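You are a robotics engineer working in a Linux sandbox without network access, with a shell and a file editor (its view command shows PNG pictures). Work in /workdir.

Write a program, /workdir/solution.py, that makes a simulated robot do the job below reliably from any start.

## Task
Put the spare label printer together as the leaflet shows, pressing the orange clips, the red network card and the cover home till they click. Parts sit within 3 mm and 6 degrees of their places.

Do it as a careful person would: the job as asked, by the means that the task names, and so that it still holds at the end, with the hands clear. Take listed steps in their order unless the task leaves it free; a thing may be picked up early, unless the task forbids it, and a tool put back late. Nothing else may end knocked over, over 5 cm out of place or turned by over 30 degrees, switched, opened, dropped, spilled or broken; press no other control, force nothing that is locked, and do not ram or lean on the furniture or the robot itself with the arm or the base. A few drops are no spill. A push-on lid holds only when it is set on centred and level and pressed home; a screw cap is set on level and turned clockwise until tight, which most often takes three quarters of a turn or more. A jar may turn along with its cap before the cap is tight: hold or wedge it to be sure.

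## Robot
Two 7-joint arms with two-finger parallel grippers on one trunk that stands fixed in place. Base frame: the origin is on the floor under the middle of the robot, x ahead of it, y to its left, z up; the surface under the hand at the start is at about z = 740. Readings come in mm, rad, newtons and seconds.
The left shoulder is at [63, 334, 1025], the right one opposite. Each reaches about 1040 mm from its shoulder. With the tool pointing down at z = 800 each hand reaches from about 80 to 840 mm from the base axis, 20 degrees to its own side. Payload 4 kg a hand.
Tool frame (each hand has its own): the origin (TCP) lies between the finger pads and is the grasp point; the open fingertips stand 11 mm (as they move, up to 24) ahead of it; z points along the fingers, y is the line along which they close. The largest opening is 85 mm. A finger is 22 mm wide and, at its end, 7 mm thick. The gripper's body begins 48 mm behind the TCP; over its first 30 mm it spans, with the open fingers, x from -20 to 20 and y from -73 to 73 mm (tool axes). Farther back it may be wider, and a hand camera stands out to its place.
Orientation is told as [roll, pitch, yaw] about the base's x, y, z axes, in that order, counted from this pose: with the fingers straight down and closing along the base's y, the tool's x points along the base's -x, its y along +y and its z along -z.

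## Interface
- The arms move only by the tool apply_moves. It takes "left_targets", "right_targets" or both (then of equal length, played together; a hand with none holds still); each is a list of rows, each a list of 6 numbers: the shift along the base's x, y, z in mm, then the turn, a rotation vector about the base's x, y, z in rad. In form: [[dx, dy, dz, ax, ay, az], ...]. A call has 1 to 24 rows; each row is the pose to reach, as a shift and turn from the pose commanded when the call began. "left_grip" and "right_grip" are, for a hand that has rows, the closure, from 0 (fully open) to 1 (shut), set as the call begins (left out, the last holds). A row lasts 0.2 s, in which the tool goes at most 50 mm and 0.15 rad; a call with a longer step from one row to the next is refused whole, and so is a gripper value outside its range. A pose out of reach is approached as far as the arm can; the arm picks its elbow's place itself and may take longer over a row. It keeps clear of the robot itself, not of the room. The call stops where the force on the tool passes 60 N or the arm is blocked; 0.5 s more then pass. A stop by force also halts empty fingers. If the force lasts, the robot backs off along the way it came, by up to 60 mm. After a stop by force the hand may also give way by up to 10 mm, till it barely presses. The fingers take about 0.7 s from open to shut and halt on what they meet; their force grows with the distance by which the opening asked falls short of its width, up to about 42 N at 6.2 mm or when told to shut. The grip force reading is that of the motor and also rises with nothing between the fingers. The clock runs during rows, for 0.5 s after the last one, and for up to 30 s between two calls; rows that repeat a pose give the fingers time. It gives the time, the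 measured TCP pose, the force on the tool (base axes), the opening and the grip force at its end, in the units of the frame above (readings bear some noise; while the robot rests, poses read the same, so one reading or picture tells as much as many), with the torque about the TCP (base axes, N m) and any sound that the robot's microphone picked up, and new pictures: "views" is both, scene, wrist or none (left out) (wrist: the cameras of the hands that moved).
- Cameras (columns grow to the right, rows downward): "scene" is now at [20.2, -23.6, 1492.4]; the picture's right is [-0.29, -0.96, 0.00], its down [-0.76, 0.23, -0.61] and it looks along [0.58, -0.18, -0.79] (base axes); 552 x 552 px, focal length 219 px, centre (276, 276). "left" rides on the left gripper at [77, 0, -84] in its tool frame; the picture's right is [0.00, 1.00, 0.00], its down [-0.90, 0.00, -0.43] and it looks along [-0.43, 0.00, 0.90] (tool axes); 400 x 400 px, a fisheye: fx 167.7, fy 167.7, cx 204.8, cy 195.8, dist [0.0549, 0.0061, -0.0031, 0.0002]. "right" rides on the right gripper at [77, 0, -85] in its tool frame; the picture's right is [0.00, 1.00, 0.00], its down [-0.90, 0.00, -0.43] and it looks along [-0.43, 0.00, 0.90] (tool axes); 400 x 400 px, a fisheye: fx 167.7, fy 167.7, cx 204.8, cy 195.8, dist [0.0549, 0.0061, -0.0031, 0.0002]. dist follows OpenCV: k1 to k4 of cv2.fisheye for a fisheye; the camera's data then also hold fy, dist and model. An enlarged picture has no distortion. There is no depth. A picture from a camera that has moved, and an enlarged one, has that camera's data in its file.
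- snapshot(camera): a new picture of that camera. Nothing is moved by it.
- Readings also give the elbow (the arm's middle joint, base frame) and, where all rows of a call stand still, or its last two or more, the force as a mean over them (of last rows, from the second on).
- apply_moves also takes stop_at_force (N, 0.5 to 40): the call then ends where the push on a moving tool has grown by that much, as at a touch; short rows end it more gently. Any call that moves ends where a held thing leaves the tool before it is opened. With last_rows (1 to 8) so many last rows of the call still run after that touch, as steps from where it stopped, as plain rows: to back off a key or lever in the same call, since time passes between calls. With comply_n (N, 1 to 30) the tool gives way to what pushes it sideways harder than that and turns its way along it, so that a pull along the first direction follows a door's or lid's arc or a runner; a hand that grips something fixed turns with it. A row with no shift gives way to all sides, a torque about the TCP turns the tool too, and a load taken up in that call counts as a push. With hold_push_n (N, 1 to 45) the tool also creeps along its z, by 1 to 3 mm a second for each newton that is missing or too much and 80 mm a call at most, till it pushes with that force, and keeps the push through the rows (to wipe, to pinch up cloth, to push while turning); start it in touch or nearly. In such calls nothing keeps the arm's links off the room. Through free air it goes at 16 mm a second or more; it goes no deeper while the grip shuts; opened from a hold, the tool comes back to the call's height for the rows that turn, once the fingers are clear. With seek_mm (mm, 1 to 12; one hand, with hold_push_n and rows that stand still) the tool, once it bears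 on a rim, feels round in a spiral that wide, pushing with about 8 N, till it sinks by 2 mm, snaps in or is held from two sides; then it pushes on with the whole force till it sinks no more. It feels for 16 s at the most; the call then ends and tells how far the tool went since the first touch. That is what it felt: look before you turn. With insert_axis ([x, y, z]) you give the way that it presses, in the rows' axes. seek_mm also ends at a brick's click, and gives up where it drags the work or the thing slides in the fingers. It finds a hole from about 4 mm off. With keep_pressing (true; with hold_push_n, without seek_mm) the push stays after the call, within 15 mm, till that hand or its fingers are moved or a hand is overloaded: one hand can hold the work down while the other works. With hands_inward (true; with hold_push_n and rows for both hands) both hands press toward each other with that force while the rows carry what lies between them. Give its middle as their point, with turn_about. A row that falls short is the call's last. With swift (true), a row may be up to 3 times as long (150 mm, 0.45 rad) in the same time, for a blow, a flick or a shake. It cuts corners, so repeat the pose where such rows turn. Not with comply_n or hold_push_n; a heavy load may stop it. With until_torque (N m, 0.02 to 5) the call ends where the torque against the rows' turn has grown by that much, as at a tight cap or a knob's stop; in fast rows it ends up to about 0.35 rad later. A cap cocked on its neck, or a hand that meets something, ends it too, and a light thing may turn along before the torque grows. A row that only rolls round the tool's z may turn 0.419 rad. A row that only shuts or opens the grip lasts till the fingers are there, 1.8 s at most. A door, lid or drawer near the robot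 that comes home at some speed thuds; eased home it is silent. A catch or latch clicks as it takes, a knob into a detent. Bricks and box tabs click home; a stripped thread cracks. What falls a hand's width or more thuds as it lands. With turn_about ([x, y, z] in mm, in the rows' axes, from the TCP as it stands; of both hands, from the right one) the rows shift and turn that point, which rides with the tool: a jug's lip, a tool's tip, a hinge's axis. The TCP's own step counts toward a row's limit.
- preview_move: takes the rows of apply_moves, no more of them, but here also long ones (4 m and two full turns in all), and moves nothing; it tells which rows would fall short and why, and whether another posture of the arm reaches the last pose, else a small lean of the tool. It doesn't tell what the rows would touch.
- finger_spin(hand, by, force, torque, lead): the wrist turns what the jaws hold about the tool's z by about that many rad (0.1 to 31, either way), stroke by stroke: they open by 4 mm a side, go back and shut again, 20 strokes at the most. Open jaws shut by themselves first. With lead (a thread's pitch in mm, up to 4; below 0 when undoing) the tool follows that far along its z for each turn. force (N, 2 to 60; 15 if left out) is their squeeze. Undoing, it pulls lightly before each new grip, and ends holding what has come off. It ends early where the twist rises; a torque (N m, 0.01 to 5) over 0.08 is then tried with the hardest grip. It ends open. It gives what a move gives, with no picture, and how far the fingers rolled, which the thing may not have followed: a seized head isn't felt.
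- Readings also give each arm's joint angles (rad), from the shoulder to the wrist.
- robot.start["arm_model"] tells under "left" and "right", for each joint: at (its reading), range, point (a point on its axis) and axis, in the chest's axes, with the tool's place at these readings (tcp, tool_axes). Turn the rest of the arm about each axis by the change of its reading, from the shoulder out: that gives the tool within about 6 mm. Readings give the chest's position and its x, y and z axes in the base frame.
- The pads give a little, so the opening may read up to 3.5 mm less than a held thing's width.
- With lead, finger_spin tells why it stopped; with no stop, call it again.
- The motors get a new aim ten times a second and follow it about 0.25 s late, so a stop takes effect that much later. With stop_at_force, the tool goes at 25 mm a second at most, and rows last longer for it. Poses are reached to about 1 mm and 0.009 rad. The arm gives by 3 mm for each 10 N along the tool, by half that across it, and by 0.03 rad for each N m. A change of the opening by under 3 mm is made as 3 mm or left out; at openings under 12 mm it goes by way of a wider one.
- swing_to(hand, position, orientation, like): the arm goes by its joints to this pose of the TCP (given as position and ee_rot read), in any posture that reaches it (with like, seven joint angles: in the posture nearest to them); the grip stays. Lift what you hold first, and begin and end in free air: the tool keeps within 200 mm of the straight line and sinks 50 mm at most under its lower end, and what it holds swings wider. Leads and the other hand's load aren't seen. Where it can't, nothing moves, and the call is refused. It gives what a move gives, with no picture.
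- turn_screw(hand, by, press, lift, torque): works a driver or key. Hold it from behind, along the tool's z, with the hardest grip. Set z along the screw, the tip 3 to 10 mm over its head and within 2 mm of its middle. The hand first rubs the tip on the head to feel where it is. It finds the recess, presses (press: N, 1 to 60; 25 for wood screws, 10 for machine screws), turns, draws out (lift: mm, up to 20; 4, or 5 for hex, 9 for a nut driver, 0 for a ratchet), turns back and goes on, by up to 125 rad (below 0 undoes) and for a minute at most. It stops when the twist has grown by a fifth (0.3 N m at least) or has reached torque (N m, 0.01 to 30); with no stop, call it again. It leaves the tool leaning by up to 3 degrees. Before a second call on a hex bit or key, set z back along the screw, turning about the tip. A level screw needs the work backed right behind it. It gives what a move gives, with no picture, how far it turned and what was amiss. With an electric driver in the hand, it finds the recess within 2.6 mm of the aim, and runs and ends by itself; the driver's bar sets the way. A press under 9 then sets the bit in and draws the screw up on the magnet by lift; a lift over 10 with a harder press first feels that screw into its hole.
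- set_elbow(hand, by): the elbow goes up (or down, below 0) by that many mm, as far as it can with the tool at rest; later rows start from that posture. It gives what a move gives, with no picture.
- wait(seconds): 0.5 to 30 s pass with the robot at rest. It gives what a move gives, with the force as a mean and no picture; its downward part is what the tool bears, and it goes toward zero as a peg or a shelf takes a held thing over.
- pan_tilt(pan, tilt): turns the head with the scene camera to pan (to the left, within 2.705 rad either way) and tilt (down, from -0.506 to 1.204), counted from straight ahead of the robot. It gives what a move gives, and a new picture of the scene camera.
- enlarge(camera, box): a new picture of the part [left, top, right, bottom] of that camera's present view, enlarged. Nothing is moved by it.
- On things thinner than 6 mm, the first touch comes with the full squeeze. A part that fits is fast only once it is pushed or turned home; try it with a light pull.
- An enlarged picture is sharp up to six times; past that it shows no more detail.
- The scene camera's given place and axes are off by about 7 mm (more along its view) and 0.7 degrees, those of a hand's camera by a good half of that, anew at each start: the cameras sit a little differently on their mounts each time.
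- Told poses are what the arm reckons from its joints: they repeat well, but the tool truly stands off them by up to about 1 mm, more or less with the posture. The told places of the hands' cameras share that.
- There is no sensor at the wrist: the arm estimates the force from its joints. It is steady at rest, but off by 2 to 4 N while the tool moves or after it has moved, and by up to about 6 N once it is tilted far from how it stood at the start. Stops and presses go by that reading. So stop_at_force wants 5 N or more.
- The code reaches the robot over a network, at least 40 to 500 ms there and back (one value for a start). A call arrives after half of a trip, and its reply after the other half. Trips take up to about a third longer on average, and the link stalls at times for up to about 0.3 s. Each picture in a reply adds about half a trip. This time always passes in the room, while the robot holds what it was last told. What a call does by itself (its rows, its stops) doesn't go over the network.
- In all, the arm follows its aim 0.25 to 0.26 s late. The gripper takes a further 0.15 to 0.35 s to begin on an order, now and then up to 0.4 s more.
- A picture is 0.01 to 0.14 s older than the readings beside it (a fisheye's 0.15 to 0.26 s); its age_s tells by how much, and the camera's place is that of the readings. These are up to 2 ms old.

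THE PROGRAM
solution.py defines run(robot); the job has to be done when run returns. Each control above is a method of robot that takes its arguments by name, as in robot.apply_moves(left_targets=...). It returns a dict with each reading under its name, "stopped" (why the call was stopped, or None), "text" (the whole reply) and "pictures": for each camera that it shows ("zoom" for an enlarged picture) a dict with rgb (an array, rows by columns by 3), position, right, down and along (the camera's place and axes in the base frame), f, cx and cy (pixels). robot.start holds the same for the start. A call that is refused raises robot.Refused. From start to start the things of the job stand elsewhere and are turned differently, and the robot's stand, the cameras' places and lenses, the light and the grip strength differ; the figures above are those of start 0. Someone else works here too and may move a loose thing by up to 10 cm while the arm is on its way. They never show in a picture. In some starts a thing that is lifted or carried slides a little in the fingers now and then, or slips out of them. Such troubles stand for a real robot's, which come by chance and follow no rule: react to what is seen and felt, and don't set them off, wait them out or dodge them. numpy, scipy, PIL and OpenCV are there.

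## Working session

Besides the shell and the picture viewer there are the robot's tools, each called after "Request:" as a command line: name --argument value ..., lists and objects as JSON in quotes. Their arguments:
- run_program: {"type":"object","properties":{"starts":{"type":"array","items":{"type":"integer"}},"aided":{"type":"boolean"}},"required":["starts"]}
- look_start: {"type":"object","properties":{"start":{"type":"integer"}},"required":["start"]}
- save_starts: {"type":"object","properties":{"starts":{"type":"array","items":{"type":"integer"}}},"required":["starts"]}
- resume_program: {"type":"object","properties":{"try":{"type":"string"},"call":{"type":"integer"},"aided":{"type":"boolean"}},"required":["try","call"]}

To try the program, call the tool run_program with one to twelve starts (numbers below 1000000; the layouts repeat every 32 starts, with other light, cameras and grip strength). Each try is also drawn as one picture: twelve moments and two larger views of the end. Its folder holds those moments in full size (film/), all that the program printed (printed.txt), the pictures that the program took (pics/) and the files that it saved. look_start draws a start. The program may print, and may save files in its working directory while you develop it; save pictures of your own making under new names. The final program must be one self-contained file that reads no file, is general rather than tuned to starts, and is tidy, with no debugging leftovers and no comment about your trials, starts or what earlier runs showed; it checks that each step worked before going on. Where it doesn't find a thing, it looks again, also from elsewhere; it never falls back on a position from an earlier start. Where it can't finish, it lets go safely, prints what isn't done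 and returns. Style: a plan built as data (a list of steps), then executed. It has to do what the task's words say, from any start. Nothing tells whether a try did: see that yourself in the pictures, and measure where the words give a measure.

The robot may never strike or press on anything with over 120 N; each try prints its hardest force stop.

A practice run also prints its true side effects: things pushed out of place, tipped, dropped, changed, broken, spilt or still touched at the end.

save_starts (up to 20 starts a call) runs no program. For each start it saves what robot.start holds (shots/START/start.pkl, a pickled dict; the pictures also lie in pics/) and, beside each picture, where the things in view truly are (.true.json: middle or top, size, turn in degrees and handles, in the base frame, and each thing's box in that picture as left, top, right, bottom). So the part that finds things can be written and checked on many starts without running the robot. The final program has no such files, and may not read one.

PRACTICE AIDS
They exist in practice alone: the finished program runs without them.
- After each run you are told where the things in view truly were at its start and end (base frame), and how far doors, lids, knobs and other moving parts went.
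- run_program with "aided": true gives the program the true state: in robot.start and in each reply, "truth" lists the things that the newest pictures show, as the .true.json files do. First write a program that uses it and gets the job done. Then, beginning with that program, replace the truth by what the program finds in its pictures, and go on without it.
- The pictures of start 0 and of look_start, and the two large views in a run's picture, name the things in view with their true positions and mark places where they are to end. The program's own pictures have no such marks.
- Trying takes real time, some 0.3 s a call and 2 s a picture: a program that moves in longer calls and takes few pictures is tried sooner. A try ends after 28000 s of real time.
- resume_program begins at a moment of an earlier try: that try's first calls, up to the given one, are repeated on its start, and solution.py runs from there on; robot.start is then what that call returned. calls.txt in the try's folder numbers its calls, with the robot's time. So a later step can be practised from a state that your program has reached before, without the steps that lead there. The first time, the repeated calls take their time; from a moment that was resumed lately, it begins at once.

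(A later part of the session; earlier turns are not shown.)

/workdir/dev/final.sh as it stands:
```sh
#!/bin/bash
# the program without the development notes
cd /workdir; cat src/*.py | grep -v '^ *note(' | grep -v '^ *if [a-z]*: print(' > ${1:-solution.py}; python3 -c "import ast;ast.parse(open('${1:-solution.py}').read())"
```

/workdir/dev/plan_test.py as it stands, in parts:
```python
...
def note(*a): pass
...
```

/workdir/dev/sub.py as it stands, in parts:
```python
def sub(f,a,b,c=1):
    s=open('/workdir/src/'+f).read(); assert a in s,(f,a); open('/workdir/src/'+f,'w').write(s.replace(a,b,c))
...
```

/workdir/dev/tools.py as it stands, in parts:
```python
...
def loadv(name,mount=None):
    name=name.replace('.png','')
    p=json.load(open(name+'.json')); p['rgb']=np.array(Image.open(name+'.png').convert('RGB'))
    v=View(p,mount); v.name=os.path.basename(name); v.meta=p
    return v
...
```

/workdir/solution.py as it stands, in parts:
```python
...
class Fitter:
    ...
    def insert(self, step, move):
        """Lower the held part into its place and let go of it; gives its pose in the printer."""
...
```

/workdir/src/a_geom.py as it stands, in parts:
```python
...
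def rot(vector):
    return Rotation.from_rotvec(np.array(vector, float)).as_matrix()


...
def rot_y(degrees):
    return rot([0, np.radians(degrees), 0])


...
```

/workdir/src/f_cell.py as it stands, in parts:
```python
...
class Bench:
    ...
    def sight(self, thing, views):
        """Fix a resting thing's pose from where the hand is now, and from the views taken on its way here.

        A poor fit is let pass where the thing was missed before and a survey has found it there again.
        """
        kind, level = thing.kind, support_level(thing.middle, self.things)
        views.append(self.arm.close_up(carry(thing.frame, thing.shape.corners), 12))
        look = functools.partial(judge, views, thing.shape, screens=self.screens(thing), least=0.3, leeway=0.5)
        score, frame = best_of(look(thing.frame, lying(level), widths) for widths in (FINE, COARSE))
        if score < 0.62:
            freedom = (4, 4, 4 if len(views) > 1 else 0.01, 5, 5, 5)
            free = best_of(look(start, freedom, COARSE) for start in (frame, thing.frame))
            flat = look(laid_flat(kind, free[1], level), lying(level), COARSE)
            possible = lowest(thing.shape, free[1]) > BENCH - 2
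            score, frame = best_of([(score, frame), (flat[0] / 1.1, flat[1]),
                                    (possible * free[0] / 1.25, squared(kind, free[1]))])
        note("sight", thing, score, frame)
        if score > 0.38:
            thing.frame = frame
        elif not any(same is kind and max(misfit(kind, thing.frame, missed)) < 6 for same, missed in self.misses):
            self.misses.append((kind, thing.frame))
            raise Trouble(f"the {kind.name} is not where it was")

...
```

```bash
cd /workdir; cat src/a_geom.py; grep -n "self.chosen\|\.chosen" src/*.py dev/*.py; grep -n "kept" src/f_cell.py; grep -n "edge_prism\|\.rounded" src/*.py dev/*.py
```

```text
import copy
import functools
import itertools
from collections import Counter, namedtuple

import cv2
import numpy as np
from scipy import ndimage
from scipy.spatial import cKDTree
from scipy.spatial.transform import Rotation

# ---------------------------------------------------------------------------
# Geometry: poses are 4 x 4 matrices, lengths are in mm
# ---------------------------------------------------------------------------
UP = np.array([0.0, 0.0, 1.0])
HAND_DOWN = np.diag([-1.0, 1.0, -1.0])


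def rot(vector):
    return Rotation.from_rotvec(np.array(vector, float)).as_matrix()


def rotvec(matrix):
    return Rotation.from_matrix(matrix).as_rotvec()


def rot_x(degrees):
    return rot([np.radians(degrees), 0, 0])


def rot_y(degrees):
    return rot([0, np.radians(degrees), 0])


def rot_z(degrees):
    return rot([0, 0, np.radians(degrees)])


def pose(position=(0, 0, 0), rotation=None):
    matrix = np.eye(4)
    matrix[:3, 3] = position
    if rotation is not None:
        matrix[:3, :3] = rotation
    return matrix


def inv(frame):
    return pose(-frame[:3, :3].T @ frame[:3, 3], frame[:3, :3].T)


def carry(frame, points):
    return np.asarray(points, float) @ frame[:3, :3].T + frame[:3, 3]


def shifted(frame, by):
    return pose(frame[:3, 3] + by, frame[:3, :3])


def unit(vectors):
    return vectors / np.maximum(np.linalg.norm(vectors, axis=-1, keepdims=True), 1e-9)


def gap(a, b):
    """The distance (mm) and the angle (degrees) between two poses."""
    return (np.linalg.norm(a[:3, 3] - b[:3, 3]),
            np.degrees(np.linalg.norm(rotvec(a[:3, :3] @ b[:3, :3].T))))


def heading(vector):
    return np.degrees(np.arctan2(vector[1], vector[0]))


def between(a, b, share):
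    turn = rot(share * rotvec(b[:3, :3] @ a[:3, :3].T))
    return pose(a[:3, 3] + share * (b[:3, 3] - a[:3, 3]), turn @ a[:3, :3])


# ---------------------------------------------------------------------------
# Shapes: unions of convex prisms
# ---------------------------------------------------------------------------
class Prism:
    """A convex outline drawn out along one axis; a rounded one has no lengthwise edges."""

    def __init__(self, colour, outline, axis, low, high, rounded=False):
        outline = np.array(outline, float)
        count = len(outline)
        across = [i for i in range(3) if i != axis]
        corners = np.zeros((2, count, 3))
        corners[:, :, across] = outline
        corners[0, :, axis], corners[1, :, axis] = sorted((low, high))
        along = np.eye(3)[axis]
        sides = unit(np.cross(np.roll(corners[0], -1, 0) - corners[0], along))
        sides *= np.sign(sides[0] @ (corners[0, 0] - corners[0].mean(0)))
        self.colour, self.rounded = colour, rounded
        self.corners = corners.reshape(-1, 3)
        self.normals = np.vstack([sides, -along, along])
        self.offsets = (self.normals @ self.corners.T).max(1)
        self.faces = [corners[[0, 0, 1, 1], [i, (i + 1) % count, (i + 1) % count, i]]
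                      for i in range(count)] + [corners[0], corners[1]]
        self.edges = []
        for i in range(count):
            j = (i + 1) % count
            self.edges.append((corners[0, i], corners[0, j], sides[i], -along, False))
            self.edges.append((corners[1, i], corners[1, j], sides[i], along, False))
            self.edges.append((corners[0, j], corners[1, j], sides[i], sides[j], rounded))


def box(colour, x, y, z):
    return Prism(colour, [(x[0], y[0]), (x[1], y[0]), (x[1], y[1]), (x[0], y[1])], 2, *z)


def rod(colour, axis, centre, radius, span, sides=16):
    angles = (np.arange(sides) + 0.5) * 2 * np.pi / sides
    outline = np.c_[np.cos(angles), np.sin(angles)] * radius * (1 + 3.3 / sides ** 2) + centre
    return Prism(colour, outline, axis, *span, rounded=True)


def half(size, middle=0.0):
    return middle - size / 2, middle + size / 2


class Shape:
    """Prisms, with points sampled along their edges and over their surface."""

    def __init__(self, prisms, edge_step=2.0, skin_step=3.0):
        self.prisms = prisms
        self.corners = np.vstack([p.corners for p in prisms])
        self.low, self.high = self.corners.min(0), self.corners.max(0)
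        self.middle = (self.low + self.high) / 2
        self.radius = float(np.linalg.norm(self.corners - self.middle, axis=1).max())
        rows = []
        for index, prism in enumerate(prisms):
            for a, b, first, second, outline_only in prism.edges:
                length = np.linalg.norm(b - a)
                count = max(1, round(length / edge_step)) if length > 0.7 else 0
                for share in (np.arange(count) + 0.5) / max(count, 1):
                    rows.append(np.r_[a + share * (b - a), (b - a) / length, first, second, outline_only, index])
        rows = np.array(rows)
        rows = rows[self.real_edges(rows[:, :3], rows[:, 6:9], rows[:, 9:12], rows[:, 13].astype(int))]
        self.edge_points, self.edge_ways = rows[:, :3], rows[:, 3:6]
        self.edge_normals = rows[:, 6:9], rows[:, 9:12]
        self.outline_only, self.edge_prism = rows[:, 12] > 0, rows[:, 13].astype(int)
        skin = [np.c_[points, np.tile(np.r_[normal, index, area], (len(points), 1))]
                for index, prism in enumerate(prisms)
                for face, normal in zip(prism.faces, prism.normals)
                for points, area in [face_points(face, normal, prism, skin_step)]]
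        skin = np.vstack(skin)
        skin = skin[self.distance(skin[:, :3] + 0.02 * skin[:, 3:6]) > 0]
        self.skin, self.skin_normals, self.skin_areas = skin[:, :3], skin[:, 3:6], skin[:, 7]
        self.skin_colours = np.array([prisms[int(i)].colour for i in skin[:, 6]])

    def real_edges(self, points, first, second, owners):
        """Which edge points are neither buried nor on a flush joint between prisms of one colour."""
        colours = np.array([p.colour for p in self.prisms] + [""])
        probes = []
        for way in (first + second, first - second, second - first):
            spots = points + 0.1 * unit(way)
            inside = np.array([(spots @ p.normals.T - p.offsets).max(1) < 0 for p in self.prisms])
            probes.append(colours[np.where(inside.any(0), inside.argmax(0), -1)])
        out, left, right = (probe != "" for probe in probes)
        flush = ~out & (left != right) & (np.where(left, probes[1], probes[2]) == colours[owners])
        return ~(flush | (out & left & right) | (out & ((first * second).sum(1) > 0.8)))

    def distance(self, points):
        """How far points lie outside (a lower bound; negative inside)."""
        return np.min([(points @ p.normals.T - p.offsets).max(1) for p in self.prisms], axis=0)

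    def hides(self, eye, points, slack=0.6):
        """Which of the points the shape hides from the eye."""
        rays = points - eye
        reach = 1 - slack / np.linalg.norm(rays, axis=1)
        hidden = np.zeros(len(points), bool)
        for prism in self.prisms:
            rate = prism.normals @ rays.T
            rate[np.abs(rate) < 1e-9] = 1e-9
            where = (prism.offsets - 0.02 - prism.normals @ eye)[:, None] / rate
            enter = np.where(rate < 0, where, 0).max(0)
            hidden |= enter < np.minimum(np.where(rate > 0, where, 1).min(0), reach)
        return hidden

    def visible_edges(self, eye):
        rays = eye - self.edge_points
        first, second = ((n * rays).sum(1) > 0 for n in self.edge_normals)
        chosen = np.flatnonzero(np.where(self.outline_only, first != second, first | second))
        return chosen[~self.hides(eye, self.edge_points[chosen])]


def face_points(face, normal, prism, step):
    """A grid of points on one face of a prism, and the area that each stands for."""
    u = unit(face[1] - face[0])
    v = np.cross(normal, u)
    ticks, area = [], 1.0
    for way in (u, v):
        low, high = ((face - face[0]) @ way).min(), ((face - face[0]) @ way).max()
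        count = max(1, round((high - low) / step)) if high - low > 0.7 else 0
        ticks.append(low + (np.arange(count) + 0.5) * (high - low) / max(count, 1))
        area *= (high - low) / max(count, 1)
    points = face[0] + (ticks[0][:, None, None] * u + ticks[1][None, :, None] * v).reshape(-1, 3)
    return points[(points @ prism.normals.T - prism.offsets).max(1) < 1e-3], area


src/c1_view.py:96:        self.view, self.chosen, self.points, self.pixels = view, chosen, shape.edge_points[chosen], pixels
dev/tools.py:80:                for k in range(n): J[:,k]=((v.pixels(carry(T,t.points+0.01*dP[k][t.chosen]))-t.pixels)*t.normals).sum(1)/0.01
251:        score, frame = kept = best_of(look(thing.frame, STAYING, w) for w in (FINE, MEDIUM))
263:        note("load %.2f %.2f %.2f" % (kept[0], sunk[0], slid[0]), thing, score, frame, tool)
src/a_geom.py:94:        self.colour, self.rounded = colour, rounded
src/a_geom.py:142:        self.outline_only, self.edge_prism = rows[:, 12] > 0, rows[:, 13].astype(int)
dev/tools.py:60:        for p,w,pi in zip(S.edge_points,S.edge_ways,S.edge_prism):
```

```bash
cd /workdir; cp -r src /tmp/src_bak8; sed -n 85,100p src/c1_view.py; sed -n 240,272p src/f_cell.py; cat dev/sub.py; sed -n 1,20p dev/tools.py
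```

```text
class Trace:
    """The visible edge points of a shape in one view, and the picture's edges near each."""

    def __init__(self, view, shape, frame, reach, screens=()):
        chosen = shape.visible_edges(carry(inv(frame), view.eye))
        world = carry(frame, shape.edge_points[chosen])
        pixels = view.project(world)
        keep = view.shows(pixels, 4)
        keep[keep] = ~view.screened(world[keep], screens)
        chosen, world, pixels = chosen[keep], world[keep], pixels[keep]
        ways = view.project(world + 0.5 * shape.edge_ways[chosen] @ frame[:3, :3].T) - pixels
        self.view, self.chosen, self.points, self.pixels = view, chosen, shape.edge_points[chosen], pixels
        self.normals = unit(ways)[:, ::-1] * [1, -1]
        self.scale = 1 / np.linalg.norm(
            np.cross(view.rays(pixels + self.normals), world - view.eye), axis=1)
        self.peaks, self.strengths = np.zeros((2, len(chosen), 4))
        """Fix how the held thing lies in the fingers; a poor fit is a mishap only if the pose is needed."""
        arm = self.arm
        thing, place, _ = arm.load
        view = arm.close_up(carry(arm.tool @ place, thing.shape.corners), 12)
        tool = view.tool
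        thing.frame = tool @ place
        closing = tool[:3, 1]
        down = unit(closing * closing[2] - UP + 0.01 * tool[:3, 2])
        axes = np.c_[np.cross(closing, down), closing, down]
        look = functools.partial(judge, [view], thing.shape, screens=self.screens(thing), least=0.1, leeway=0.5,
                                 axes=axes, pivot=carry(tool, [0, 0, fingertip(arm.opening) - 6]))
        score, frame = kept = best_of(look(thing.frame, STAYING, w) for w in (FINE, MEDIUM))
        sunk = best_of(look(thing.frame, SINKING, w) for w in (FINE, MEDIUM, COARSE))
        if sunk[0] > 1.15 * score or (sunk[0] > 0.92 * score and (sunk[1] - thing.frame)[:3, 3] @ down > 1.6):
            score, frame = sunk
        slid = best_of(look(f, SLIDING, w) for f in (thing.frame, frame) for w in (FINE, COARSE))
        if max(score, slid[0]) < 0.45:
            turned = [nudged(thing.frame, tool[:3, 3], np.r_[0, 0, 0, 0, a, 0], axes) for a in range(-60, 61, 10)]
            shifts = lattice(15, axes[:, 0], down, 9)
            far = best_of(look(best_shift([view], thing.shape, f, shifts)[1], SLIDING, COARSE) for f in turned)
            slid = best_of([slid, (far[0] / 1.15, far[1])])
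        if slid[0] > 1.35 * score:
            score, frame = slid
        note("load %.2f %.2f %.2f" % (kept[0], sunk[0], slid[0]), thing, score, frame, tool)
        if needed:
            self.require(score, 0.35, f"the {thing.kind.name} is not seen in the fingers")
        if needed or score > 0.35:
            thing.frame, arm.load = frame, arm.load._replace(place=inv(tool) @ frame)

    def inspect(self, thing, place):
        """Look at a part in the printer from four sides; tells whether it sits in its place."""
        self.round_views = views = self.look_round(self.base)
        frame, support = fit(views, BASE, self.base.frame, (3, 3, 0.3, 0.05, 0.05, 2), (3.0, *MEDIUM),
def sub(f,a,b,c=1):
    s=open('/workdir/src/'+f).read(); assert a in s,(f,a); open('/workdir/src/'+f,'w').write(s.replace(a,b,c))
def cut(f,a,z,new):
    s=open('/workdir/src/'+f).read(); i=s.index(a); j=s.index(z,i) if z else len(s); open('/workdir/src/'+f,'w').write(s[:i]+new+s[j:])
import json,glob,sys,os,time
from PIL import Image, ImageDraw
_src=''.join(open(f).read() for f in sorted(glob.glob('/workdir/src/*.py')))
exec(compile(_src,'src','exec'))
def loadv(name,mount=None):
    name=name.replace('.png','')
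    p=json.load(open(name+'.json')); p['rgb']=np.array(Image.open(name+'.png').convert('RGB'))
    v=View(p,mount); v.name=os.path.basename(name); v.meta=p
    return v
def overlay(v,items,scale=2,gamma=0.7):
    im=(255*(v.rgb/255.)**gamma).astype(np.uint8)
    im=cv2.resize(im,None,fx=scale,fy=scale,interpolation=cv2.INTER_CUBIC)
    cols=[(255,0,255),(255,255,0),(0,255,255),(255,0,0),(0,255,0)]
    for k,(sh,fr) in enumerate(items):
        ch=sh.visible_edges(carry(inv(fr),v.eye)); w=carry(fr,sh.edge_points[ch])
        if not len(w): continue
        w=w[~v.screened(w,[it for j,it in enumerate(items) if j!=k])]
        for p in v.project(w):
            x,y=(p+.5)*scale-.5
            if 0<=x<im.shape[1]-1 and 0<=y<im.shape[0]-1: im[int(round(y)),int(round(x))]=cols[k%5]; 
```

```bash
cd /workdir; export OMP_NUM_THREADS=1 OPENBLAS_NUM_THREADS=1; python3 - <<'E'
import sys; sys.path.insert(0,'dev')
from sub import *
sub('a_geom.py','''def rot_y(degrees):
    return rot([0, np.radians(degrees), 0])


''','')
sub('a_geom.py','self.colour, self.rounded = colour, rounded','self.colour = colour')
sub('a_geom.py','self.outline_only, self.edge_prism = rows[:, 12] > 0, rows[:, 13].astype(int)','self.outline_only = rows[:, 12] > 0')
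sub('c1_view.py','self.view, self.chosen, self.points, self.pixels = view, chosen, shape.edge_points[chosen], pixels','self.view, self.points, self.pixels = view, shape.edge_points[chosen], pixels')
sub('f_cell.py','score, frame = kept = best_of','score, frame = best_of')
sub('f_cell.py','note("load %.2f %.2f %.2f" % (kept[0], sunk[0], slid[0])','note("load %.2f %.2f" % (sunk[0], slid[0])')
s=open('dev/tools.py').read()
s=s.replace("def loadv(","def rot_y(d): return rot([0,np.radians(d),0])\ndef loadv(",1)
open('dev/tools.py','w').write(s)
E
dev/final.sh; python3 -m pyflakes solution.py 2>&1 | head; wc solution.py; python3 -c "
import importlib.util,time
t=time.time()
s=importlib.util.spec_from_file_location('s','solution.py');m=importlib.util.module_from_spec(s);s.loader.exec_module(m);print(time.time()-t)"; grep -n "print(" solution.py
```

```text
python3.13: No module named pyflakes
  2047  12432 104724 solution.py
0.6061997413635254
1851:                print(f"leaving the work: {trouble}")
2024:                print(f"{step.label}: {trouble}")
2047:    print("Not done: " + ", ".join(left_over) if left_over else "The printer is put together.")
```

```bash
cd /workdir; cat src/g_work.py
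```

```text
# ---------------------------------------------------------------------------
# The handling
# ---------------------------------------------------------------------------
TOUCH = 7.0
ATTEMPTS = 20


class Fitter:
    def __init__(self, robot, plan):
        self.right, self.left = Arm(robot, "right"), Arm(robot, "left")
        self.bench = Bench(self.right, Counter(step.kind for step in plan))
        self.plan, self.mishaps = plan, (Trouble, robot.Refused)
        self.surveyed, self.failed_grasps = False, []

    # -- small moves -------------------------------------------------------------
    @staticmethod
    def creep(arm, target, step=3.0, force=TOUCH):
        """A short straight move that ends at a touch; tells whether it did."""
        return arm.follow([target], step, 0.03, stop_at_force=force) is not None

    @staticmethod
    def align(arm, target):
        for _ in range(3):
            if max(gap(arm.tool, target)) > 0.15:
                arm.follow([target], 4, 0.03, 3)

    def touch(self, tool):
        """Come down with the right hand's shut fingers on what they should meet at this pose."""
        arm = self.right
        arm.set_fingers(0)
        self.bench.travel(arm, backed(tool, 30))
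        self.creep(arm, backed(tool, -4), 1.5)

    def take_posture(self):
        """Bring both arms into the elbow-up posture that the planning assumes."""
        self.left.swing(self.left.from_polar(PARKED["left"]))
        self.right.swing(self.right.from_polar(SURVEY[0]))

    def park(self, arm):
        target = arm.from_polar(PARKED[arm.side])
        if gap(arm.tool, target)[0] > 20:
            self.bench.travel(arm, target)

    def check_load(self, arm, needed=False):
        """See that the thing is still held, and where the camera allows it, how."""
        if arm.opening < arm.load.width - 3:
            raise Trouble(f"the {arm.load.thing.kind.name} is no longer in the fingers")
        if arm is self.bench.arm:
            self.bench.sight_load(needed)

    # -- taking and leaving --------------------------------------------------------
    def approach(self, thing, move):
        """Bring the open fingers round the thing; gives False, with the hand clear, if it lies otherwise."""
        arm, tool, views = move.arm, move.tool @ move.skew, []
        planned = thing.frame @ tool
        if arm.opening > move.openings[0]:
            arm.set_fingers(move.openings[0])
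        self.bench.travel(arm, backed(planned))
        if arm.opening < move.openings[0] - 1.5:
            arm.set_fingers(move.openings[0])
        for distance in (BACK_OFF, 25):
            if self.creep(arm, backed(thing.frame @ tool, distance), 5):
                raise Trouble(f"the fingers met something above the {thing.kind.name}")
            if arm is self.bench.arm:
                self.bench.sight(thing, views)
            if max(gap(thing.frame @ tool, planned)) > 5:
                arm.follow([backed(arm.tool, BACK_OFF - distance)], 10)
                return False
        grasp = thing.frame @ tool
        self.align(arm, backed(grasp, 25))
        if self.creep(arm, grasp) and gap(arm.tool, grasp)[0] > 2:
            raise Trouble(f"the fingers met something beside the {thing.kind.name}")
        return True

    def lift(self, thing, move):
        """Shut the fingers on the thing and raise it."""
        arm = move.arm
        place = move.skew @ inv(arm.tool) @ thing.frame
        place[1, 3] = inv(move.tool)[1, 3]
        arm.set_fingers(0)
        if not -3.5 < arm.opening - move.width < 2.5 + 25 * abs(move.skew[0, 1]):
            message = f"the fingers shut to {arm.opening:.0f} mm on the {thing.kind.name}"
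            arm.set_fingers(move.openings[0])
            raise Trouble(message)
        arm.load = Load(thing, place, min(arm.opening, move.width))
        if self.creep(arm, shifted(arm.tool, 20 * UP), 5, 15):
            self.let_go(arm, move.openings[0])
            raise Trouble(f"the {thing.kind.name} is caught")
        arm.follow([shifted(arm.tool, 30 * UP)], 15)

    def pick(self, thing, move):
        """Take the thing up; gives False if the move has to be planned anew."""
        self.failed_grasps.append(thing.frame @ move.tool @ move.skew)
        if not self.approach(thing, move):
            return False
        self.lift(thing, move)
        self.failed_grasps.pop()
        self.check_load(move.arm)
        return True

    @staticmethod
    def let_go(arm, opening):
        arm.load.thing.frame, arm.load = arm.tool @ arm.load.place, None
        arm.set_fingers(opening)
        arm.follow([backed(arm.tool, 24)], 4, rest=0)
        arm.follow([backed(arm.tool, BACK_OFF - 24)], 20)

    def set_down(self, arm, goal, opening, look=True):
        thing = arm.load.thing
        self.bench.travel(arm, shifted(goal, 40 * UP) @ inv(arm.load.place))
        if look:
            self.check_load(arm)
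            self.align(arm, shifted(goal, 40 * UP) @ inv(arm.load.place))
        if not self.creep(arm, shifted(goal, 8 * UP) @ inv(arm.load.place), 4):
            self.creep(arm, shifted(goal, -6 * UP) @ inv(arm.load.place), 1.0)
        note("down", thing, 0, arm.tool @ arm.load.place, goal)
        self.let_go(arm, opening)
        thing.frame = laid_flat(thing.kind, goal, BENCH)

    def stow(self, arm):
        """Put what the hand holds down on a free place, as it is held."""
        thing, place, width = arm.load
        goals, costs = resting_goals(thing, self.bench.area, self.bench.cloud(thing), self.right)
        tools = goals @ inv(place)
        best = np.argmin(costs + handiness(arm, tools) + 20 * (1 + tools[:, 2, 2]) ** 2)
        self.set_down(arm, goals[best], width + 10, look=False)

    def recover(self):
        """After a mishap: empty the hands safely and get them clear."""
        for arm in (self.right, self.left):
            arm.call("wait", seconds=1.0)
            if arm.load and arm.opening < arm.load.width - 3:
                self.bench.things.remove(arm.load.thing)
                arm.load = None
            if arm.load:
                self.stow(arm)
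            elif arm.tool[2, 3] < CRUISE + 20:
                self.creep(arm, backed(arm.tool, 40), 5, 15)
        self.park(self.left)

    def withdraw(self):
        """Leave the work with both hands empty and clear of it."""
        for _ in range(3):
            try:
                self.recover()
                self.park(self.right)
                return
            except self.mishaps as trouble:
                print(f"leaving the work: {trouble}")
        for arm in (self.right, self.left):
            if arm.load:
                self.creep(arm, shifted(arm.tool, (BENCH - arm.tool[2, 3]) * UP), 4)
                self.let_go(arm, arm.load.width + 10)

    # -- fitting -------------------------------------------------------------------
    def look_past(self, seat, height):
        """Fix the base's pose from beside the tool's pose over a seat, where the held part would hide it."""
        arm, bench = self.right, self.bench
        thing, place, _ = arm.load
        back, cloud = unit(seat[:3, 0] * [-1, -1, 0]), bench.cloud(thing)
        spots = [shifted(seat, aside * back + (height + rise) * UP) for aside in (75, 55, 35) for rise in (0, 30, 60)]
        bench.travel(arm, max(spots, key=lambda s: (clearance(thing.shape, s @ place, cloud) > 4, arm.ease(s)[0] > 0)))
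        self.check_load(arm)
        bench.sight_base(carry(seat, [75, 0, 80]))

    def insert(self, step, move):
        """Lower the held part into its place and let go of it; gives its pose in the printer."""
        arm, bench = self.right, self.bench
        thing, place = arm.load.thing, inv(bench.base.frame) @ move.goal

        def above(height):
            return shifted(bench.base.frame @ place, height * UP) @ inv(arm.load.place)

        def aim(height):
            self.check_load(arm, needed=True)
            if not hides_base:
                bench.sight_base(carry(bench.base.frame, place[:3, 3]))
            room = clearance(hand_shape(move.openings[1]), above(0), bench.cloud(thing))
            if room < 0.2 or gap(above(0), move.goal @ move.tool)[1] > 20:
                raise Trouble(f"the {thing.kind.name} has shifted too far in the fingers")
            self.align(arm, above(height))

        def is_down():
            return (arm.tool - above(0))[2, 3] < step.catch + np.clip(step.sink / 2, 2, 3.5)

        high = max(CRUISE + 8 - lowest(thing.shape, move.goal), step.sink + 20)
        hides_base = thing.kind.name == "cover"
        for attempt in range(3):
            if attempt:
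                self.creep(arm, shifted(arm.tool, (above(high) - arm.tool)[2, 3] * UP), 5, 15)
            if hides_base:
                self.look_past(above(0), high)
            if hides_base or not attempt:
                bench.travel(arm, above(high))
            aim(high)
            if self.creep(arm, above(step.sink + 5), 5):
                raise Trouble(f"the {thing.kind.name} met something on its way in")
            aim(step.sink + 5)
            self.creep(arm, above(-4), 1.5)
            note("in", thing, 0, arm.tool @ arm.load.place, bench.base.frame @ place)
            if attempt and not is_down():
                arm.press(12, seek_mm=3)
                note("seek", thing, 0, arm.tool @ arm.load.place, bench.base.frame @ place)
            if is_down():
                break
        else:
            raise Trouble(f"the {thing.kind.name} does not go in")
        for force in (30, 42):
            if step.catch and self.clicks_missing(step):
                arm.press(force)
                note("pressed " + arm.sounds, thing, 0, arm.tool @ arm.load.place, bench.base.frame @ place)
        self.let_go(arm, move.openings[1])
        return place

    def clicks_missing(self, step):
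        """Tells whether the step's click is still to come, or a part has been heard to pop out again."""
        sounds = self.right.sounds
        return sounds.count("snap") + sounds.count("click") < bool(step.catch) + sounds.count("pop")

    def press_home(self, thing):
        """Press on the top of a part with the shut fingers."""
        arm = self.right
        top = carry(thing.frame, [0, 0, thing.shape.high[2]])
        numbers = arm.polar(pose(top + fingertip(0) * UP, HAND_DOWN))
        tool = arm.from_polar(np.r_[numbers[:5], 0])
        self.touch(tool)
        arm.press(40)
        arm.follow([backed(tool, 30)], 6)

    def finish(self, step, thing, place):
        """Count the part as seated if it is seen in its place, pressed home if it should click."""
        seated = self.bench.inspect(thing, place)
        earlier = [t for t in self.bench.things if t.seated and t.seated.catch and step.kind != "cover"]
        for part in [thing] * bool(step.catch) + earlier * ("pop" in self.right.sounds):
            if seated and self.clicks_missing(step):
                self.press_home(part)
                seated = self.bench.inspect(thing, place)
        if seated:
            thing.seated, self.right.sounds = step, ""
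        return seated

    # -- the moves that a step is made of; each tells whether it found a way ---------
    def fit(self, step, thing):
        """Take a part straight to its place."""
        goals = np.array([self.bench.base.frame @ step.place @ pose(rotation=turn) for turn in thing.kind.turns])
        move = best_move(self.right, thing, goals, np.zeros(len(goals)), self.bench.cloud(thing), self.failed_grasps,
                         fitting=True)
        if move: print(step.label, "direct", move.arm.side, round(move.cost, 1), move.width, move.openings)
        if move and self.pick(thing, move):
            self.finish(step, thing, self.insert(step, move))
        return bool(move)

    def carry_aside(self, thing, arms, skews):
        """Bring a part to a free and handier place on the bench."""
        cloud, lay = self.bench.cloud(thing), thing.frame
        places = resting_goals(thing, self.bench.area, cloud, self.right)
        moves = (best_move(arm, thing, *places, cloud, self.failed_grasps, skew=skew) for arm in arms for skew in skews)
        move = next(filter(None, moves), None)
        if move: print(thing.kind.name, "via", move.arm.side, round(move.cost, 1), move.width, move.openings, move.skew[:2, 1].round(2), move.skew[1, 3])
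        if move and move.arm is self.left:
            self.park(self.right)
        if move and self.pick(thing, move):
            thing.left_poses.append(lay)
            self.set_down(move.arm, move.goal, move.openings[1])
        self.park(self.left)
        return bool(move)

    def drag(self, thing):
        """Draw a part with the fingertips to where there is room to take it."""
        arm, way = self.right, best_drag(self.right, thing, self.bench.cloud(thing), self.failed_grasps)
        if way: print(thing.kind.name, "via drag", way[1].round())
        if way:
            tool, shift = way
            self.failed_grasps.append(tool)
            self.touch(tool)
            arm.follow([shifted(arm.tool, shift)], 3, hold_push_n=6)
            thing.frame = shifted(thing.frame, (arm.tool - tool)[:3, 3] * [1, 1, 0])
            arm.follow([backed(arm.tool, 40)], 6)
        return bool(way)

    def relay(self, things):
        """Move one of the parts to a better place, by the plainest means that will do."""
        return (any(self.carry_aside(thing, (self.right, self.left), SKEWS[:1]) for thing in things)
                or any(self.drag(thing) for thing in things)
                or any(self.carry_aside(thing, (self.right,), SKEWS[1:]) for thing in things))

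    def advance(self, step):
        """One move toward the end of a step; whatever lies astray in the printer comes out first."""
        bench, home = self.bench, self.bench.base.frame @ step.place
        loose = sorted(bench.loose(step.kind), key=lambda thing: misfit(thing.kind, thing.frame, home)[0])
        at_home = [thing for thing in loose if max(misfit(thing.kind, thing.frame, home)) < 2]
        astray = [thing for thing in bench.astray() if thing not in at_home]
        if self.relay(astray):
            self.surveyed = False
        elif at_home:
            self.finish(step, at_home[0], step.place)
        elif not loose:
            raise Trouble(f"no {step.kind} is in view")
        elif not (any(self.fit(step, thing) for thing in loose) or self.relay([t for t in loose if t not in astray])):
            raise Trouble(f"the {step.kind} can't be taken where it lies")

    def look_over(self, doubted, count):
        """Get the hands clear and survey the bench, each time from other sides."""
        if self.bench.calibrated:
            self.recover()
        else:
            self.take_posture()
        self.bench.survey(doubted, OTHER_SIDES[count % len(OTHER_SIDES)])
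        self.surveyed = True

    def pending(self):
        return [step for step in self.plan if not any(thing.seated is step for thing in self.bench.things)]

    def work(self):
        """Always work at the first step that isn't seen to be done; after a mishap, look everything over first."""
        attempts, surveys, doubted = Counter(), Counter(), None
        while self.pending() and attempts[self.pending()[0].label] < ATTEMPTS:
            step = self.pending()[0]
            try:
                if self.surveyed:
                    attempts[step.label] += 1
                    self.advance(step)
                else:
                    surveys[step.label] += 1
                    self.look_over(doubted, surveys[step.label] - 1)
                    doubted = None
            except self.mishaps as trouble:
                print(f"{step.label}: {trouble}")
                attempts[step.label] += not self.surveyed
                self.surveyed, doubted = False, step.kind


PLAN = [Step("platen roller", "roller", pose((0, -54.1, 31.5)), sink=16),
        Step("left clip", "clip", pose((-46, -54.1, 40.7)), sink=4, catch=0.7),
        Step("right clip", "clip", pose((46, -54.1, 40.7)), sink=4, catch=0.7),
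        Step("print head", "head", pose((0, -37.07, 40)), sink=15),
        Step("peel bar", "bar", pose((0, -92, 12)), sink=30),
        Step("label roll", "roll", pose((0, 50, 51.7)), sink=10),
        Step("left guide", "guide", pose((-36.5, 50, 12), rot_z(180)), sink=8.2),
        Step("right guide", "guide", pose((36.5, 50, 12)), sink=8.2),
        Step("network card", "card", pose((-62, 50, 12)), sink=17.2, catch=4.5),
        Step("battery", "battery", pose((62, 50, 12)), sink=23.2),
        Step("cover", "cover", pose((0, 12.5, 43)), sink=7.4, catch=1.3)]


def run(robot):
    fitter = Fitter(robot, PLAN)
    fitter.work()
    fitter.withdraw()
    left_over = [step.label for step in fitter.pending()]
    print("Not done: " + ", ".join(left_over) if left_over else "The printer is put together.")
```

Request:
run_program --starts '[16,17,18,19,20,21,22,23]'

```text
start 16: the program ran to its end; ended at 1451 s after 796 calls; force stops 0; side effects: none; picture: runs/038_start16/film.png
truly, at the start (base frame, mm): spare printer base middle [595.0, -287.0, 767.0], turned -91.0 degrees; platen roller middle [516.0, -89.0, 757.0], turned -2.0 degrees; print head middle [383.0, -259.0, 751.0], turned 74.0 degrees; peel bar middle [355.0, -152.0, 754.0], turned 22.0 degrees; narrow label roll middle [691.0, -97.0, 777.0], turned -2.0 degrees; roll guide middle [590.0, 44.0, 767.0], turned -90.0 degrees; roll guide middle [377.0, 152.0, 767.0], turned 166.0 degrees; battery pack middle [378.0, -366.0, 768.0], turned 142.0 degrees; bearing clip middle [754.0, -402.0, 748.0], turned 24.0 degrees; bearing clip middle [616.0, -497.0, 748.0], turned -115.0 degrees; network card middle [675.0, 94.0, 746.0], turned 66.0 degrees; spare printer cover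 middle [537.0, -730.0, 771.0], turned 32.0 degrees; thumb nut middle [515.0, 178.0, 748.0], turned 90.0 degrees; thumb nut middle [573.0, 178.0, 748.0], turned 90.0 degrees; thumb nut middle [515.0, 238.0, 748.0], turned 90.0 degrees; parts board middle [617.0, -95.0, 746.0], turned -92.0 degrees
truly, at the end (base frame, mm): spare printer base middle [595.0, -287.0, 767.0], turned -91.0 degrees; platen roller middle [541.0, -283.0, 772.0], turned -1.0 degrees; print head middle [558.0, -286.0, 791.0], turned -91.0 degrees; peel bar middle [503.0, -286.0, 766.0], turned -91.0 degrees; narrow label roll middle [645.0, -288.0, 792.0], turned -1.0 degrees; roll guide middle [646.0, -252.0, 779.0], turned 89.0 degrees; roll guide middle [644.0, -325.0, 779.0], turned -91.0 degrees; battery pack middle [644.0, -350.0, 780.0], turned -91.0 degrees; bearing clip middle [542.0, -240.0, 789.0], turned 89.0 degrees; bearing clip middle [540.0, -332.0, 789.0], turned -92.0 degrees; network card middle [646.0, -226.0, 778.0], turned 89.0 degrees; spare printer cover middle [607.0, -287.0, 816.0], turned -91.0 degrees; thumb nut middle [515.0, 238.0, 748.0], turned 90.0 degrees; guide rail middle [640.0, 355.0, 756.0], turned 0.0 degrees; thumb nut middle [573.0, 238.0, 748.0], turned 90.0 degrees; guide rail middle [640.0, 303.0, 756.0], turned 0.0 degrees
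platen roller: the printer's base does not fit its pictures
The printer is put together.

start 17: the program ran to its end; ended at 1550 s after 882 calls; force stops 0; side effects: none; picture: runs/038_start17/film.png
truly, at the start (base frame, mm): spare printer base middle [686.0, -307.0, 767.0], turned -87.0 degrees; platen roller middle [579.0, -102.0, 757.0], turned 0.0 degrees; print head middle [839.0, -48.0, 751.0], turned -101.0 degrees; peel bar middle [423.0, -160.0, 754.0], turned -147.0 degrees; narrow label roll middle [755.0, -105.0, 777.0], turned 0.0 degrees; roll guide middle [657.0, 46.0, 767.0], turned 117.0 degrees; roll guide middle [666.0, 123.0, 767.0], turned 134.0 degrees; battery pack middle [539.0, -475.0, 768.0], turned -145.0 degrees; bearing clip middle [517.0, -376.0, 748.0], turned -149.0 degrees; bearing clip middle [517.0, -611.0, 748.0], turned 57.0 degrees; network card middle [430.0, -20.0, 746.0], turned 20.0 degrees; spare printer cover middle [680.0, -523.0, 771.0], turned -92.0 degrees; guide rail middle [690.0, 355.0, 756.0], turned 0.0 degrees; guide rail middle [690.0, 303.0, 756.0], turned 0.0 degrees; thumb nut middle [565.0, 238.0, 748.0], turned 90.0 degrees; thumb nut middle [623.0, 238.0, 748.0], turned 90.0 degrees
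truly, at the end (base frame, mm): spare printer base middle [686.0, -306.0, 767.0], turned -87.0 degrees; platen roller middle [631.0, -306.0, 772.0], turned 3.0 degrees; print head middle [649.0, -309.0, 791.0], turned -87.0 degrees; peel bar middle [594.0, -311.0, 766.0], turned 93.0 degrees; narrow label roll middle [736.0, -304.0, 792.0], turned -177.0 degrees; roll guide middle [734.0, -267.0, 779.0], turned 93.0 degrees; roll guide middle [737.0, -340.0, 779.0], turned -87.0 degrees; network card middle [732.0, -242.0, 778.0], turned -87.0 degrees; spare printer cover middle [698.0, -306.0, 816.0], turned 93.0 degrees; thumb nut middle [565.0, 238.0, 748.0], turned 90.0 degrees; thumb nut middle [623.0, 238.0, 748.0], turned 90.0 degrees; thumb nut middle [565.0, 178.0, 748.0], turned 90.0 degrees; guide rail middle [690.0, 355.0, 756.0], turned 0.0 degrees; guide rail middle [690.0, 303.0, 756.0], turned 0.0 degrees; glue remover spray trigger middle [-21.0, -660.0, 1080.0], turned to -0.0 degrees (shut 0.0, open 20.0); thumb nut middle [623.0, 178.0, 748.0], turned 90.0 degrees
truly, parts that move: glue remover spray trigger turns from 0 (shut) to 20 (open) degrees: -0 at the start, -0 to -0 on the way, -0 at the end
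right guide: the guide slipped out of the fingers
The printer is put together.

start 18: the program ran to its end; ended at 1414 s after 729 calls; force stops 0; side effects: none; picture: runs/038_start18/film.png
truly, at the start (base frame, mm): spare printer base middle [654.0, -322.0, 767.0], turned 166.0 degrees; platen roller middle [529.0, -103.0, 757.0], turned 0.0 degrees; print head middle [744.0, 40.0, 751.0], turned 6.0 degrees; peel bar middle [776.0, 148.0, 754.0], turned -134.0 degrees; narrow label roll middle [705.0, -105.0, 777.0], turned 0.0 degrees; roll guide middle [434.0, -213.0, 767.0], turned 116.0 degrees; roll guide middle [651.0, 3.0, 767.0], turned -85.0 degrees; battery pack middle [608.0, -703.0, 768.0], turned 105.0 degrees; bearing clip middle [398.0, -320.0, 748.0], turned -162.0 degrees; bearing clip middle [421.0, -415.0, 748.0], turned -68.0 degrees; network card middle [442.0, 20.0, 746.0], turned -27.0 degrees; spare printer cover middle [675.0, -545.0, 771.0], turned -90.0 degrees; thumb nut middle [515.0, 178.0, 748.0], turned 90.0 degrees; thumb nut middle [573.0, 178.0, 748.0], turned 90.0 degrees; thumb nut middle [515.0, 238.0, 748.0], turned 90.0 degrees; thumb nut middle [573.0, 238.0, 748.0], turned 90.0 degrees
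truly, at the end (base frame, mm): spare printer base middle [654.0, -322.0, 767.0], turned 166.0 degrees; platen roller middle [670.0, -270.0, 772.0], turned -104.0 degrees; print head middle [663.0, -286.0, 791.0], turned 166.0 degrees; peel bar middle [676.0, -232.0, 766.0], turned -14.0 degrees; narrow label roll middle [642.0, -370.0, 792.0], turned 76.0 degrees; roll guide middle [677.0, -379.0, 779.0], turned -14.0 degrees; roll guide middle [606.0, -362.0, 779.0], turned 166.0 degrees; battery pack middle [582.0, -356.0, 780.0], turned -14.0 degrees; bearing clip middle [712.0, -281.0, 789.0], turned 166.0 degrees; bearing clip middle [622.0, -258.0, 789.0], turned 166.0 degrees; network card middle [702.0, -385.0, 778.0], turned -14.0 degrees; spare printer cover middle [651.0, -334.0, 816.0], turned 166.0 degrees; thumb nut middle [515.0, 238.0, 748.0], turned 90.0 degrees; guide rail middle [640.0, 355.0, 756.0], turned 0.0 degrees; thumb nut middle [573.0, 238.0, 748.0], turned 90.0 degrees; guide rail middle [640.0, 303.0, 756.0], turned 0.0 degrees
The printer is put together.

start 19: the program ran to its end; ended at 2897 s after 1375 calls; force stops 0; side effects: none; picture: runs/038_start19/film.png
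truly, at the start (base frame, mm): spare printer base middle [622.0, -313.0, 767.0], turned -177.0 degrees; platen roller middle [536.0, -102.0, 757.0], turned 0.0 degrees; print head middle [754.0, 41.0, 751.0], turned 38.0 degrees; peel bar middle [400.0, -198.0, 754.0], turned 42.0 degrees; narrow label roll middle [712.0, -104.0, 777.0], turned 0.0 degrees; roll guide middle [614.0, 38.0, 767.0], turned 31.0 degrees; roll guide middle [698.0, 170.0, 767.0], turned 141.0 degrees; battery pack middle [452.0, -328.0, 768.0], turned -30.0 degrees; bearing clip middle [761.0, -332.0, 748.0], turned -28.0 degrees; bearing clip middle [515.0, -487.0, 748.0], turned 92.0 degrees; network card middle [487.0, 25.0, 746.0], turned 113.0 degrees; spare printer cover middle [612.0, -637.0, 771.0], turned -92.0 degrees; thumb nut middle [515.0, 178.0, 748.0], turned 90.0 degrees; thumb nut middle [573.0, 178.0, 748.0], turned 90.0 degrees; parts board middle [637.0, -104.0, 746.0], turned -90.0 degrees; thumb nut middle [515.0, 238.0, 748.0], turned 90.0 degrees
truly, at the end (base frame, mm): spare printer base middle [622.0, -313.0, 767.0], turned -177.0 degrees; platen roller middle [623.0, -258.0, 772.0], turned -87.0 degrees; print head middle [621.0, -276.0, 791.0], turned -177.0 degrees; peel bar middle [619.0, -221.0, 766.0], turned -177.0 degrees; narrow label roll middle [625.0, -363.0, 792.0], turned 93.0 degrees; roll guide middle [661.0, -361.0, 779.0], turned 3.0 degrees; roll guide middle [588.0, -365.0, 779.0], turned -177.0 degrees; battery pack middle [563.0, -366.0, 780.0], turned 3.0 degrees; bearing clip middle [666.0, -257.0, 789.0], turned -177.0 degrees; bearing clip middle [574.0, -261.0, 789.0], turned 2.0 degrees; network card middle [687.0, -360.0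, 778.0], turned -178.0 degrees; spare printer cover middle [623.0, -325.0, 816.0], turned 3.0 degrees; thumb nut middle [515.0, 238.0, 748.0], turned 90.0 degrees; guide rail middle [640.0, 355.0, 756.0], turned 0.0 degrees; thumb nut middle [573.0, 238.0, 748.0], turned 90.0 degrees; guide rail middle [640.0, 303.0, 756.0], turned 0.0 degrees
peel bar: the bar slipped out of the fingers
right guide: the guide slipped out of the fingers
network card: the card slipped out of the fingers
The printer is put together.

start 20: the program ran to its end; ended at 1649 s after 938 calls; force stops 0; side effects: none; picture: runs/038_start20/film.png
truly, at the start (base frame, mm): spare printer base middle [580.0, -299.0, 767.0], turned -96.0 degrees; platen roller middle [529.0, -103.0, 757.0], turned 0.0 degrees; print head middle [762.0, -258.0, 751.0], turned -175.0 degrees; peel bar middle [589.0, -1.0, 754.0], turned -6.0 degrees; narrow label roll middle [705.0, -105.0, 777.0], turned 0.0 degrees; roll guide middle [430.0, -84.0, 767.0], turned -62.0 degrees; roll guide middle [443.0, 46.0, 767.0], turned -132.0 degrees; battery pack middle [407.0, -422.0, 768.0], turned -120.0 degrees; bearing clip middle [474.0, -571.0, 748.0], turned -127.0 degrees; bearing clip middle [601.0, -428.0, 748.0], turned -117.0 degrees; network card middle [668.0, 74.0, 746.0], turned -6.0 degrees; spare printer cover middle [639.0, -572.0, 771.0], turned -101.0 degrees; thumb nut middle [515.0, 178.0, 748.0], turned 90.0 degrees; thumb nut middle [573.0, 178.0, 748.0], turned 90.0 degrees; parts board middle [630.0, -105.0, 746.0], turned -90.0 degrees; thumb nut middle [515.0, 238.0, 748.0], turned 90.0 degrees
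truly, at the end (base frame, mm): spare printer base middle [580.0, -299.0, 767.0], turned -96.0 degrees; platen roller middle [527.0, -291.0, 772.0], turned -6.0 degrees; print head middle [543.0, -295.0, 791.0], turned -97.0 degrees; peel bar middle [489.0, -288.0, 766.0], turned -97.0 degrees; narrow label roll middle [629.0, -304.0, 792.0], turned -6.0 degrees; roll guide middle [633.0, -268.0, 779.0], turned 84.0 degrees; roll guide middle [626.0, -341.0, 779.0], turned -97.0 degrees; battery pack middle [623.0, -365.0, 780.0], turned 84.0 degrees; bearing clip middle [521.0, -338.0, 789.0], turned -96.0 degrees; bearing clip middle [531.0, -247.0, 789.0], turned -96.0 degrees; network card middle [636.0, -243.0, 779.0], turned 84.0 degrees; spare printer cover middle [592.0, -300.0, 816.0], turned 83.0 degrees; thumb nut middle [515.0, 238.0, 748.0], turned 90.0 degrees; guide rail middle [640.0, 355.0, 756.0], turned 0.0 degrees; thumb nut middle [573.0, 238.0, 748.0], turned 90.0 degrees; guide rail middle [640.0, 303.0, 756.0], turned 0.0 degrees
left guide: the guide is no longer in the fingers
network card: the card slipped out of the fingers
The printer is put together.

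start 21: the program ran to its end; ended at 1296 s after 709 calls; force stops 0; side effects: none; picture: runs/038_start21/film.png
truly, at the start (base frame, mm): spare printer base middle [699.0, -316.0, 767.0], turned -95.0 degrees; platen roller middle [629.0, -102.0, 757.0], turned 0.0 degrees; print head middle [709.0, -159.0, 759.0], turned 79.0 degrees; peel bar middle [664.0, 92.0, 754.0], turned -115.0 degrees; narrow label roll middle [805.0, -105.0, 777.0], turned 0.0 degrees; roll guide middle [562.0, 120.0, 767.0], turned 58.0 degrees; roll guide middle [513.0, -80.0, 767.0], turned -123.0 degrees; battery pack middle [484.0, -291.0, 768.0], turned 160.0 degrees; bearing clip middle [608.0, -530.0, 748.0], turned -62.0 degrees; bearing clip middle [484.0, -532.0, 748.0], turned -114.0 degrees; network card middle [433.0, -18.0, 746.0], turned -19.0 degrees; spare printer cover middle [749.0, -559.0, 771.0], turned 99.0 degrees; thumb nut middle [615.0, 178.0, 748.0], turned 90.0 degrees; thumb nut middle [615.0, 238.0, 748.0], turned 90.0 degrees
truly, at the end (base frame, mm): spare printer base middle [700.0, -316.0, 767.0], turned -95.0 degrees; platen roller middle [646.0, -308.0, 772.0], turned -5.0 degrees; print head middle [663.0, -313.0, 791.0], turned -95.0 degrees; peel bar middle [608.0, -307.0, 766.0], turned 85.0 degrees; narrow label roll middle [750.0, -320.0, 792.0], turned 175.0 degrees; roll guide middle [747.0, -356.0, 779.0], turned -95.0 degrees; roll guide middle [753.0, -283.0, 779.0], turned 85.0 degrees; battery pack middle [745.0, -381.0, 780.0], turned -95.0 degrees; bearing clip middle [650.0, -265.0, 789.0], turned -95.0 degrees; bearing clip middle [642.0, -357.0, 789.0], turned -95.0 degrees; network card middle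 [755.0, -258.0, 778.0], turned 85.0 degrees; spare printer cover middle [712.0, -317.0, 816.0], turned 85.0 degrees; thumb nut middle [615.0, 238.0, 748.0], turned 90.0 degrees; glue remover spray middle [0.0, -650.0, 1012.0], turned 160.0 degrees; thumb nut middle [615.0, 178.0, 748.0], turned 90.0 degrees; thumb nut middle [673.0, 238.0, 748.0], turned 90.0 degrees
The printer is put together.

start 22: the program ran to its end; ended at 1601 s after 763 calls; force stops 0; side effects: none; picture: runs/038_start22/film.png
truly, at the start (base frame, mm): spare printer base middle [645.0, -354.0, 767.0], turned 90.0 degrees; platen roller middle [548.0, -157.0, 757.0], turned 1.0 degrees; print head middle [622.0, -88.0, 759.0], turned -149.0 degrees; peel bar middle [368.0, -137.0, 754.0], turned -154.0 degrees; narrow label roll middle [724.0, -156.0, 777.0], turned 1.0 degrees; roll guide middle [792.0, 53.0, 767.0], turned 37.0 degrees; roll guide middle [568.0, 3.0, 767.0], turned -100.0 degrees; battery pack middle [456.0, -633.0, 768.0], turned -97.0 degrees; bearing clip middle [527.0, -591.0, 748.0], turned 86.0 degrees; bearing clip middle [533.0, -547.0, 748.0], turned -17.0 degrees; network card middle [673.0, 110.0, 746.0], turned -122.0 degrees; spare printer cover middle [685.0, -594.0, 771.0], turned -92.0 degrees; thumb nut middle [515.0, 128.0, 748.0], turned 90.0 degrees; thumb nut middle [573.0, 128.0, 748.0], turned 90.0 degrees; thumb nut middle [515.0, 188.0, 748.0], turned 90.0 degrees; thumb nut middle [573.0, 188.0, 748.0], turned 90.0 degrees
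truly, at the end (base frame, mm): spare printer base middle [645.0, -354.0, 767.0], turned 90.0 degrees; platen roller middle [699.0, -356.0, 772.0], turned 180.0 degrees; print head middle [682.0, -354.0, 791.0], turned 90.0 degrees; peel bar middle [737.0, -354.0, 766.0], turned -90.0 degrees; narrow label roll middle [595.0, -354.0, 792.0], turned 0.0 degrees; roll guide middle [595.0, -317.0, 779.0], turned 90.0 degrees; roll guide middle [595.0, -390.0, 779.0], turned -90.0 degrees; battery pack middle [595.0, -292.0, 780.0], turned 90.0 degrees; bearing clip middle [699.0, -308.0, 789.0], turned 90.0 degrees; bearing clip middle [699.0, -400.0, 789.0], turned -90.0 degrees; network card middle [595.0, -415.0, 778.0], turned -90.0 degrees; spare printer cover middle [632.0, -354.0, 816.0], turned -90.0 degrees; guide rail middle [640.0, 305.0, 756.0], turned 0.0 degrees; thumb nut middle [515.0, 188.0, 748.0], turned 90.0 degrees; guide rail middle [640.0, 253.0, 756.0], turned 0.0 degrees; thumb nut middle [573.0, 188.0, 748.0], turned 90.0 degrees
The printer is put together.

start 23: the program ran to its end; ended at 1984 s after 1089 calls; force stops 0; side effects: none; picture: runs/038_start23/film.png
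truly, at the start (base frame, mm): spare printer base middle [720.0, -322.0, 767.0], turned 3.0 degrees; platen roller middle [579.0, -103.0, 757.0], turned 0.0 degrees; print head middle [431.0, -60.0, 751.0], turned 160.0 degrees; peel bar middle [495.0, -153.0, 754.0], turned 54.0 degrees; narrow label roll middle [755.0, -105.0, 777.0], turned 0.0 degrees; roll guide middle [879.0, 25.0, 767.0], turned 70.0 degrees; roll guide middle [720.0, 144.0, 767.0], turned -66.0 degrees; battery pack middle [591.0, -259.0, 768.0], turned -2.0 degrees; bearing clip middle [552.0, -335.0, 748.0], turned 0.0 degrees; bearing clip middle [593.0, -405.0, 748.0], turned -4.0 degrees; network card middle [846.0, -207.0, 746.0], turned -105.0 degrees; spare printer cover middle [681.0, -541.0, 771.0], turned -89.0 degrees; thumb nut middle [565.0, 178.0, 748.0], turned 90.0 degrees; thumb nut middle [623.0, 178.0, 748.0], turned 90.0 degrees; thumb nut middle [565.0, 238.0, 748.0], turned 90.0 degrees; parts board middle [680.0, -105.0, 746.0], turned -90.0 degrees
truly, at the end (base frame, mm): spare printer base middle [720.0, -322.0, 767.0], turned 3.0 degrees; platen roller middle [722.0, -376.0, 772.0], turned 93.0 degrees; print head middle [722.0, -359.0, 791.0], turned 3.0 degrees; peel bar middle [725.0, -414.0, 766.0], turned 3.0 degrees; narrow label roll middle [718.0, -272.0, 792.0], turned 93.0 degrees; roll guide middle [681.0, -274.0, 779.0], turned -177.0 degrees; roll guide middle [754.0, -271.0, 779.0], turned 3.0 degrees; battery pack middle [780.0, -268.0, 780.0], turned 3.0 degrees; bearing clip middle [769.0, -373.0, 789.0], turned 3.0 degrees; bearing clip middle [677.0, -378.0, 789.0], turned 3.0 degrees; network card middle [656.0, -275.0, 778.0], turned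 3.0 degrees; spare printer cover middle [719.0, -309.0, 816.0], turned 3.0 degrees; thumb nut middle [565.0, 238.0, 748.0], turned 90.0 degrees; thumb nut middle [623.0, 238.0, 748.0], turned 90.0 degrees; thumb nut middle [565.0, 178.0, 748.0], turned 90.0 degrees; guide rail middle [690.0, 355.0, 756.0], turned 0.0 degrees
left clip: the clip slipped out of the fingers
left guide: the guide slipped out of the fingers
The printer is put together.
```

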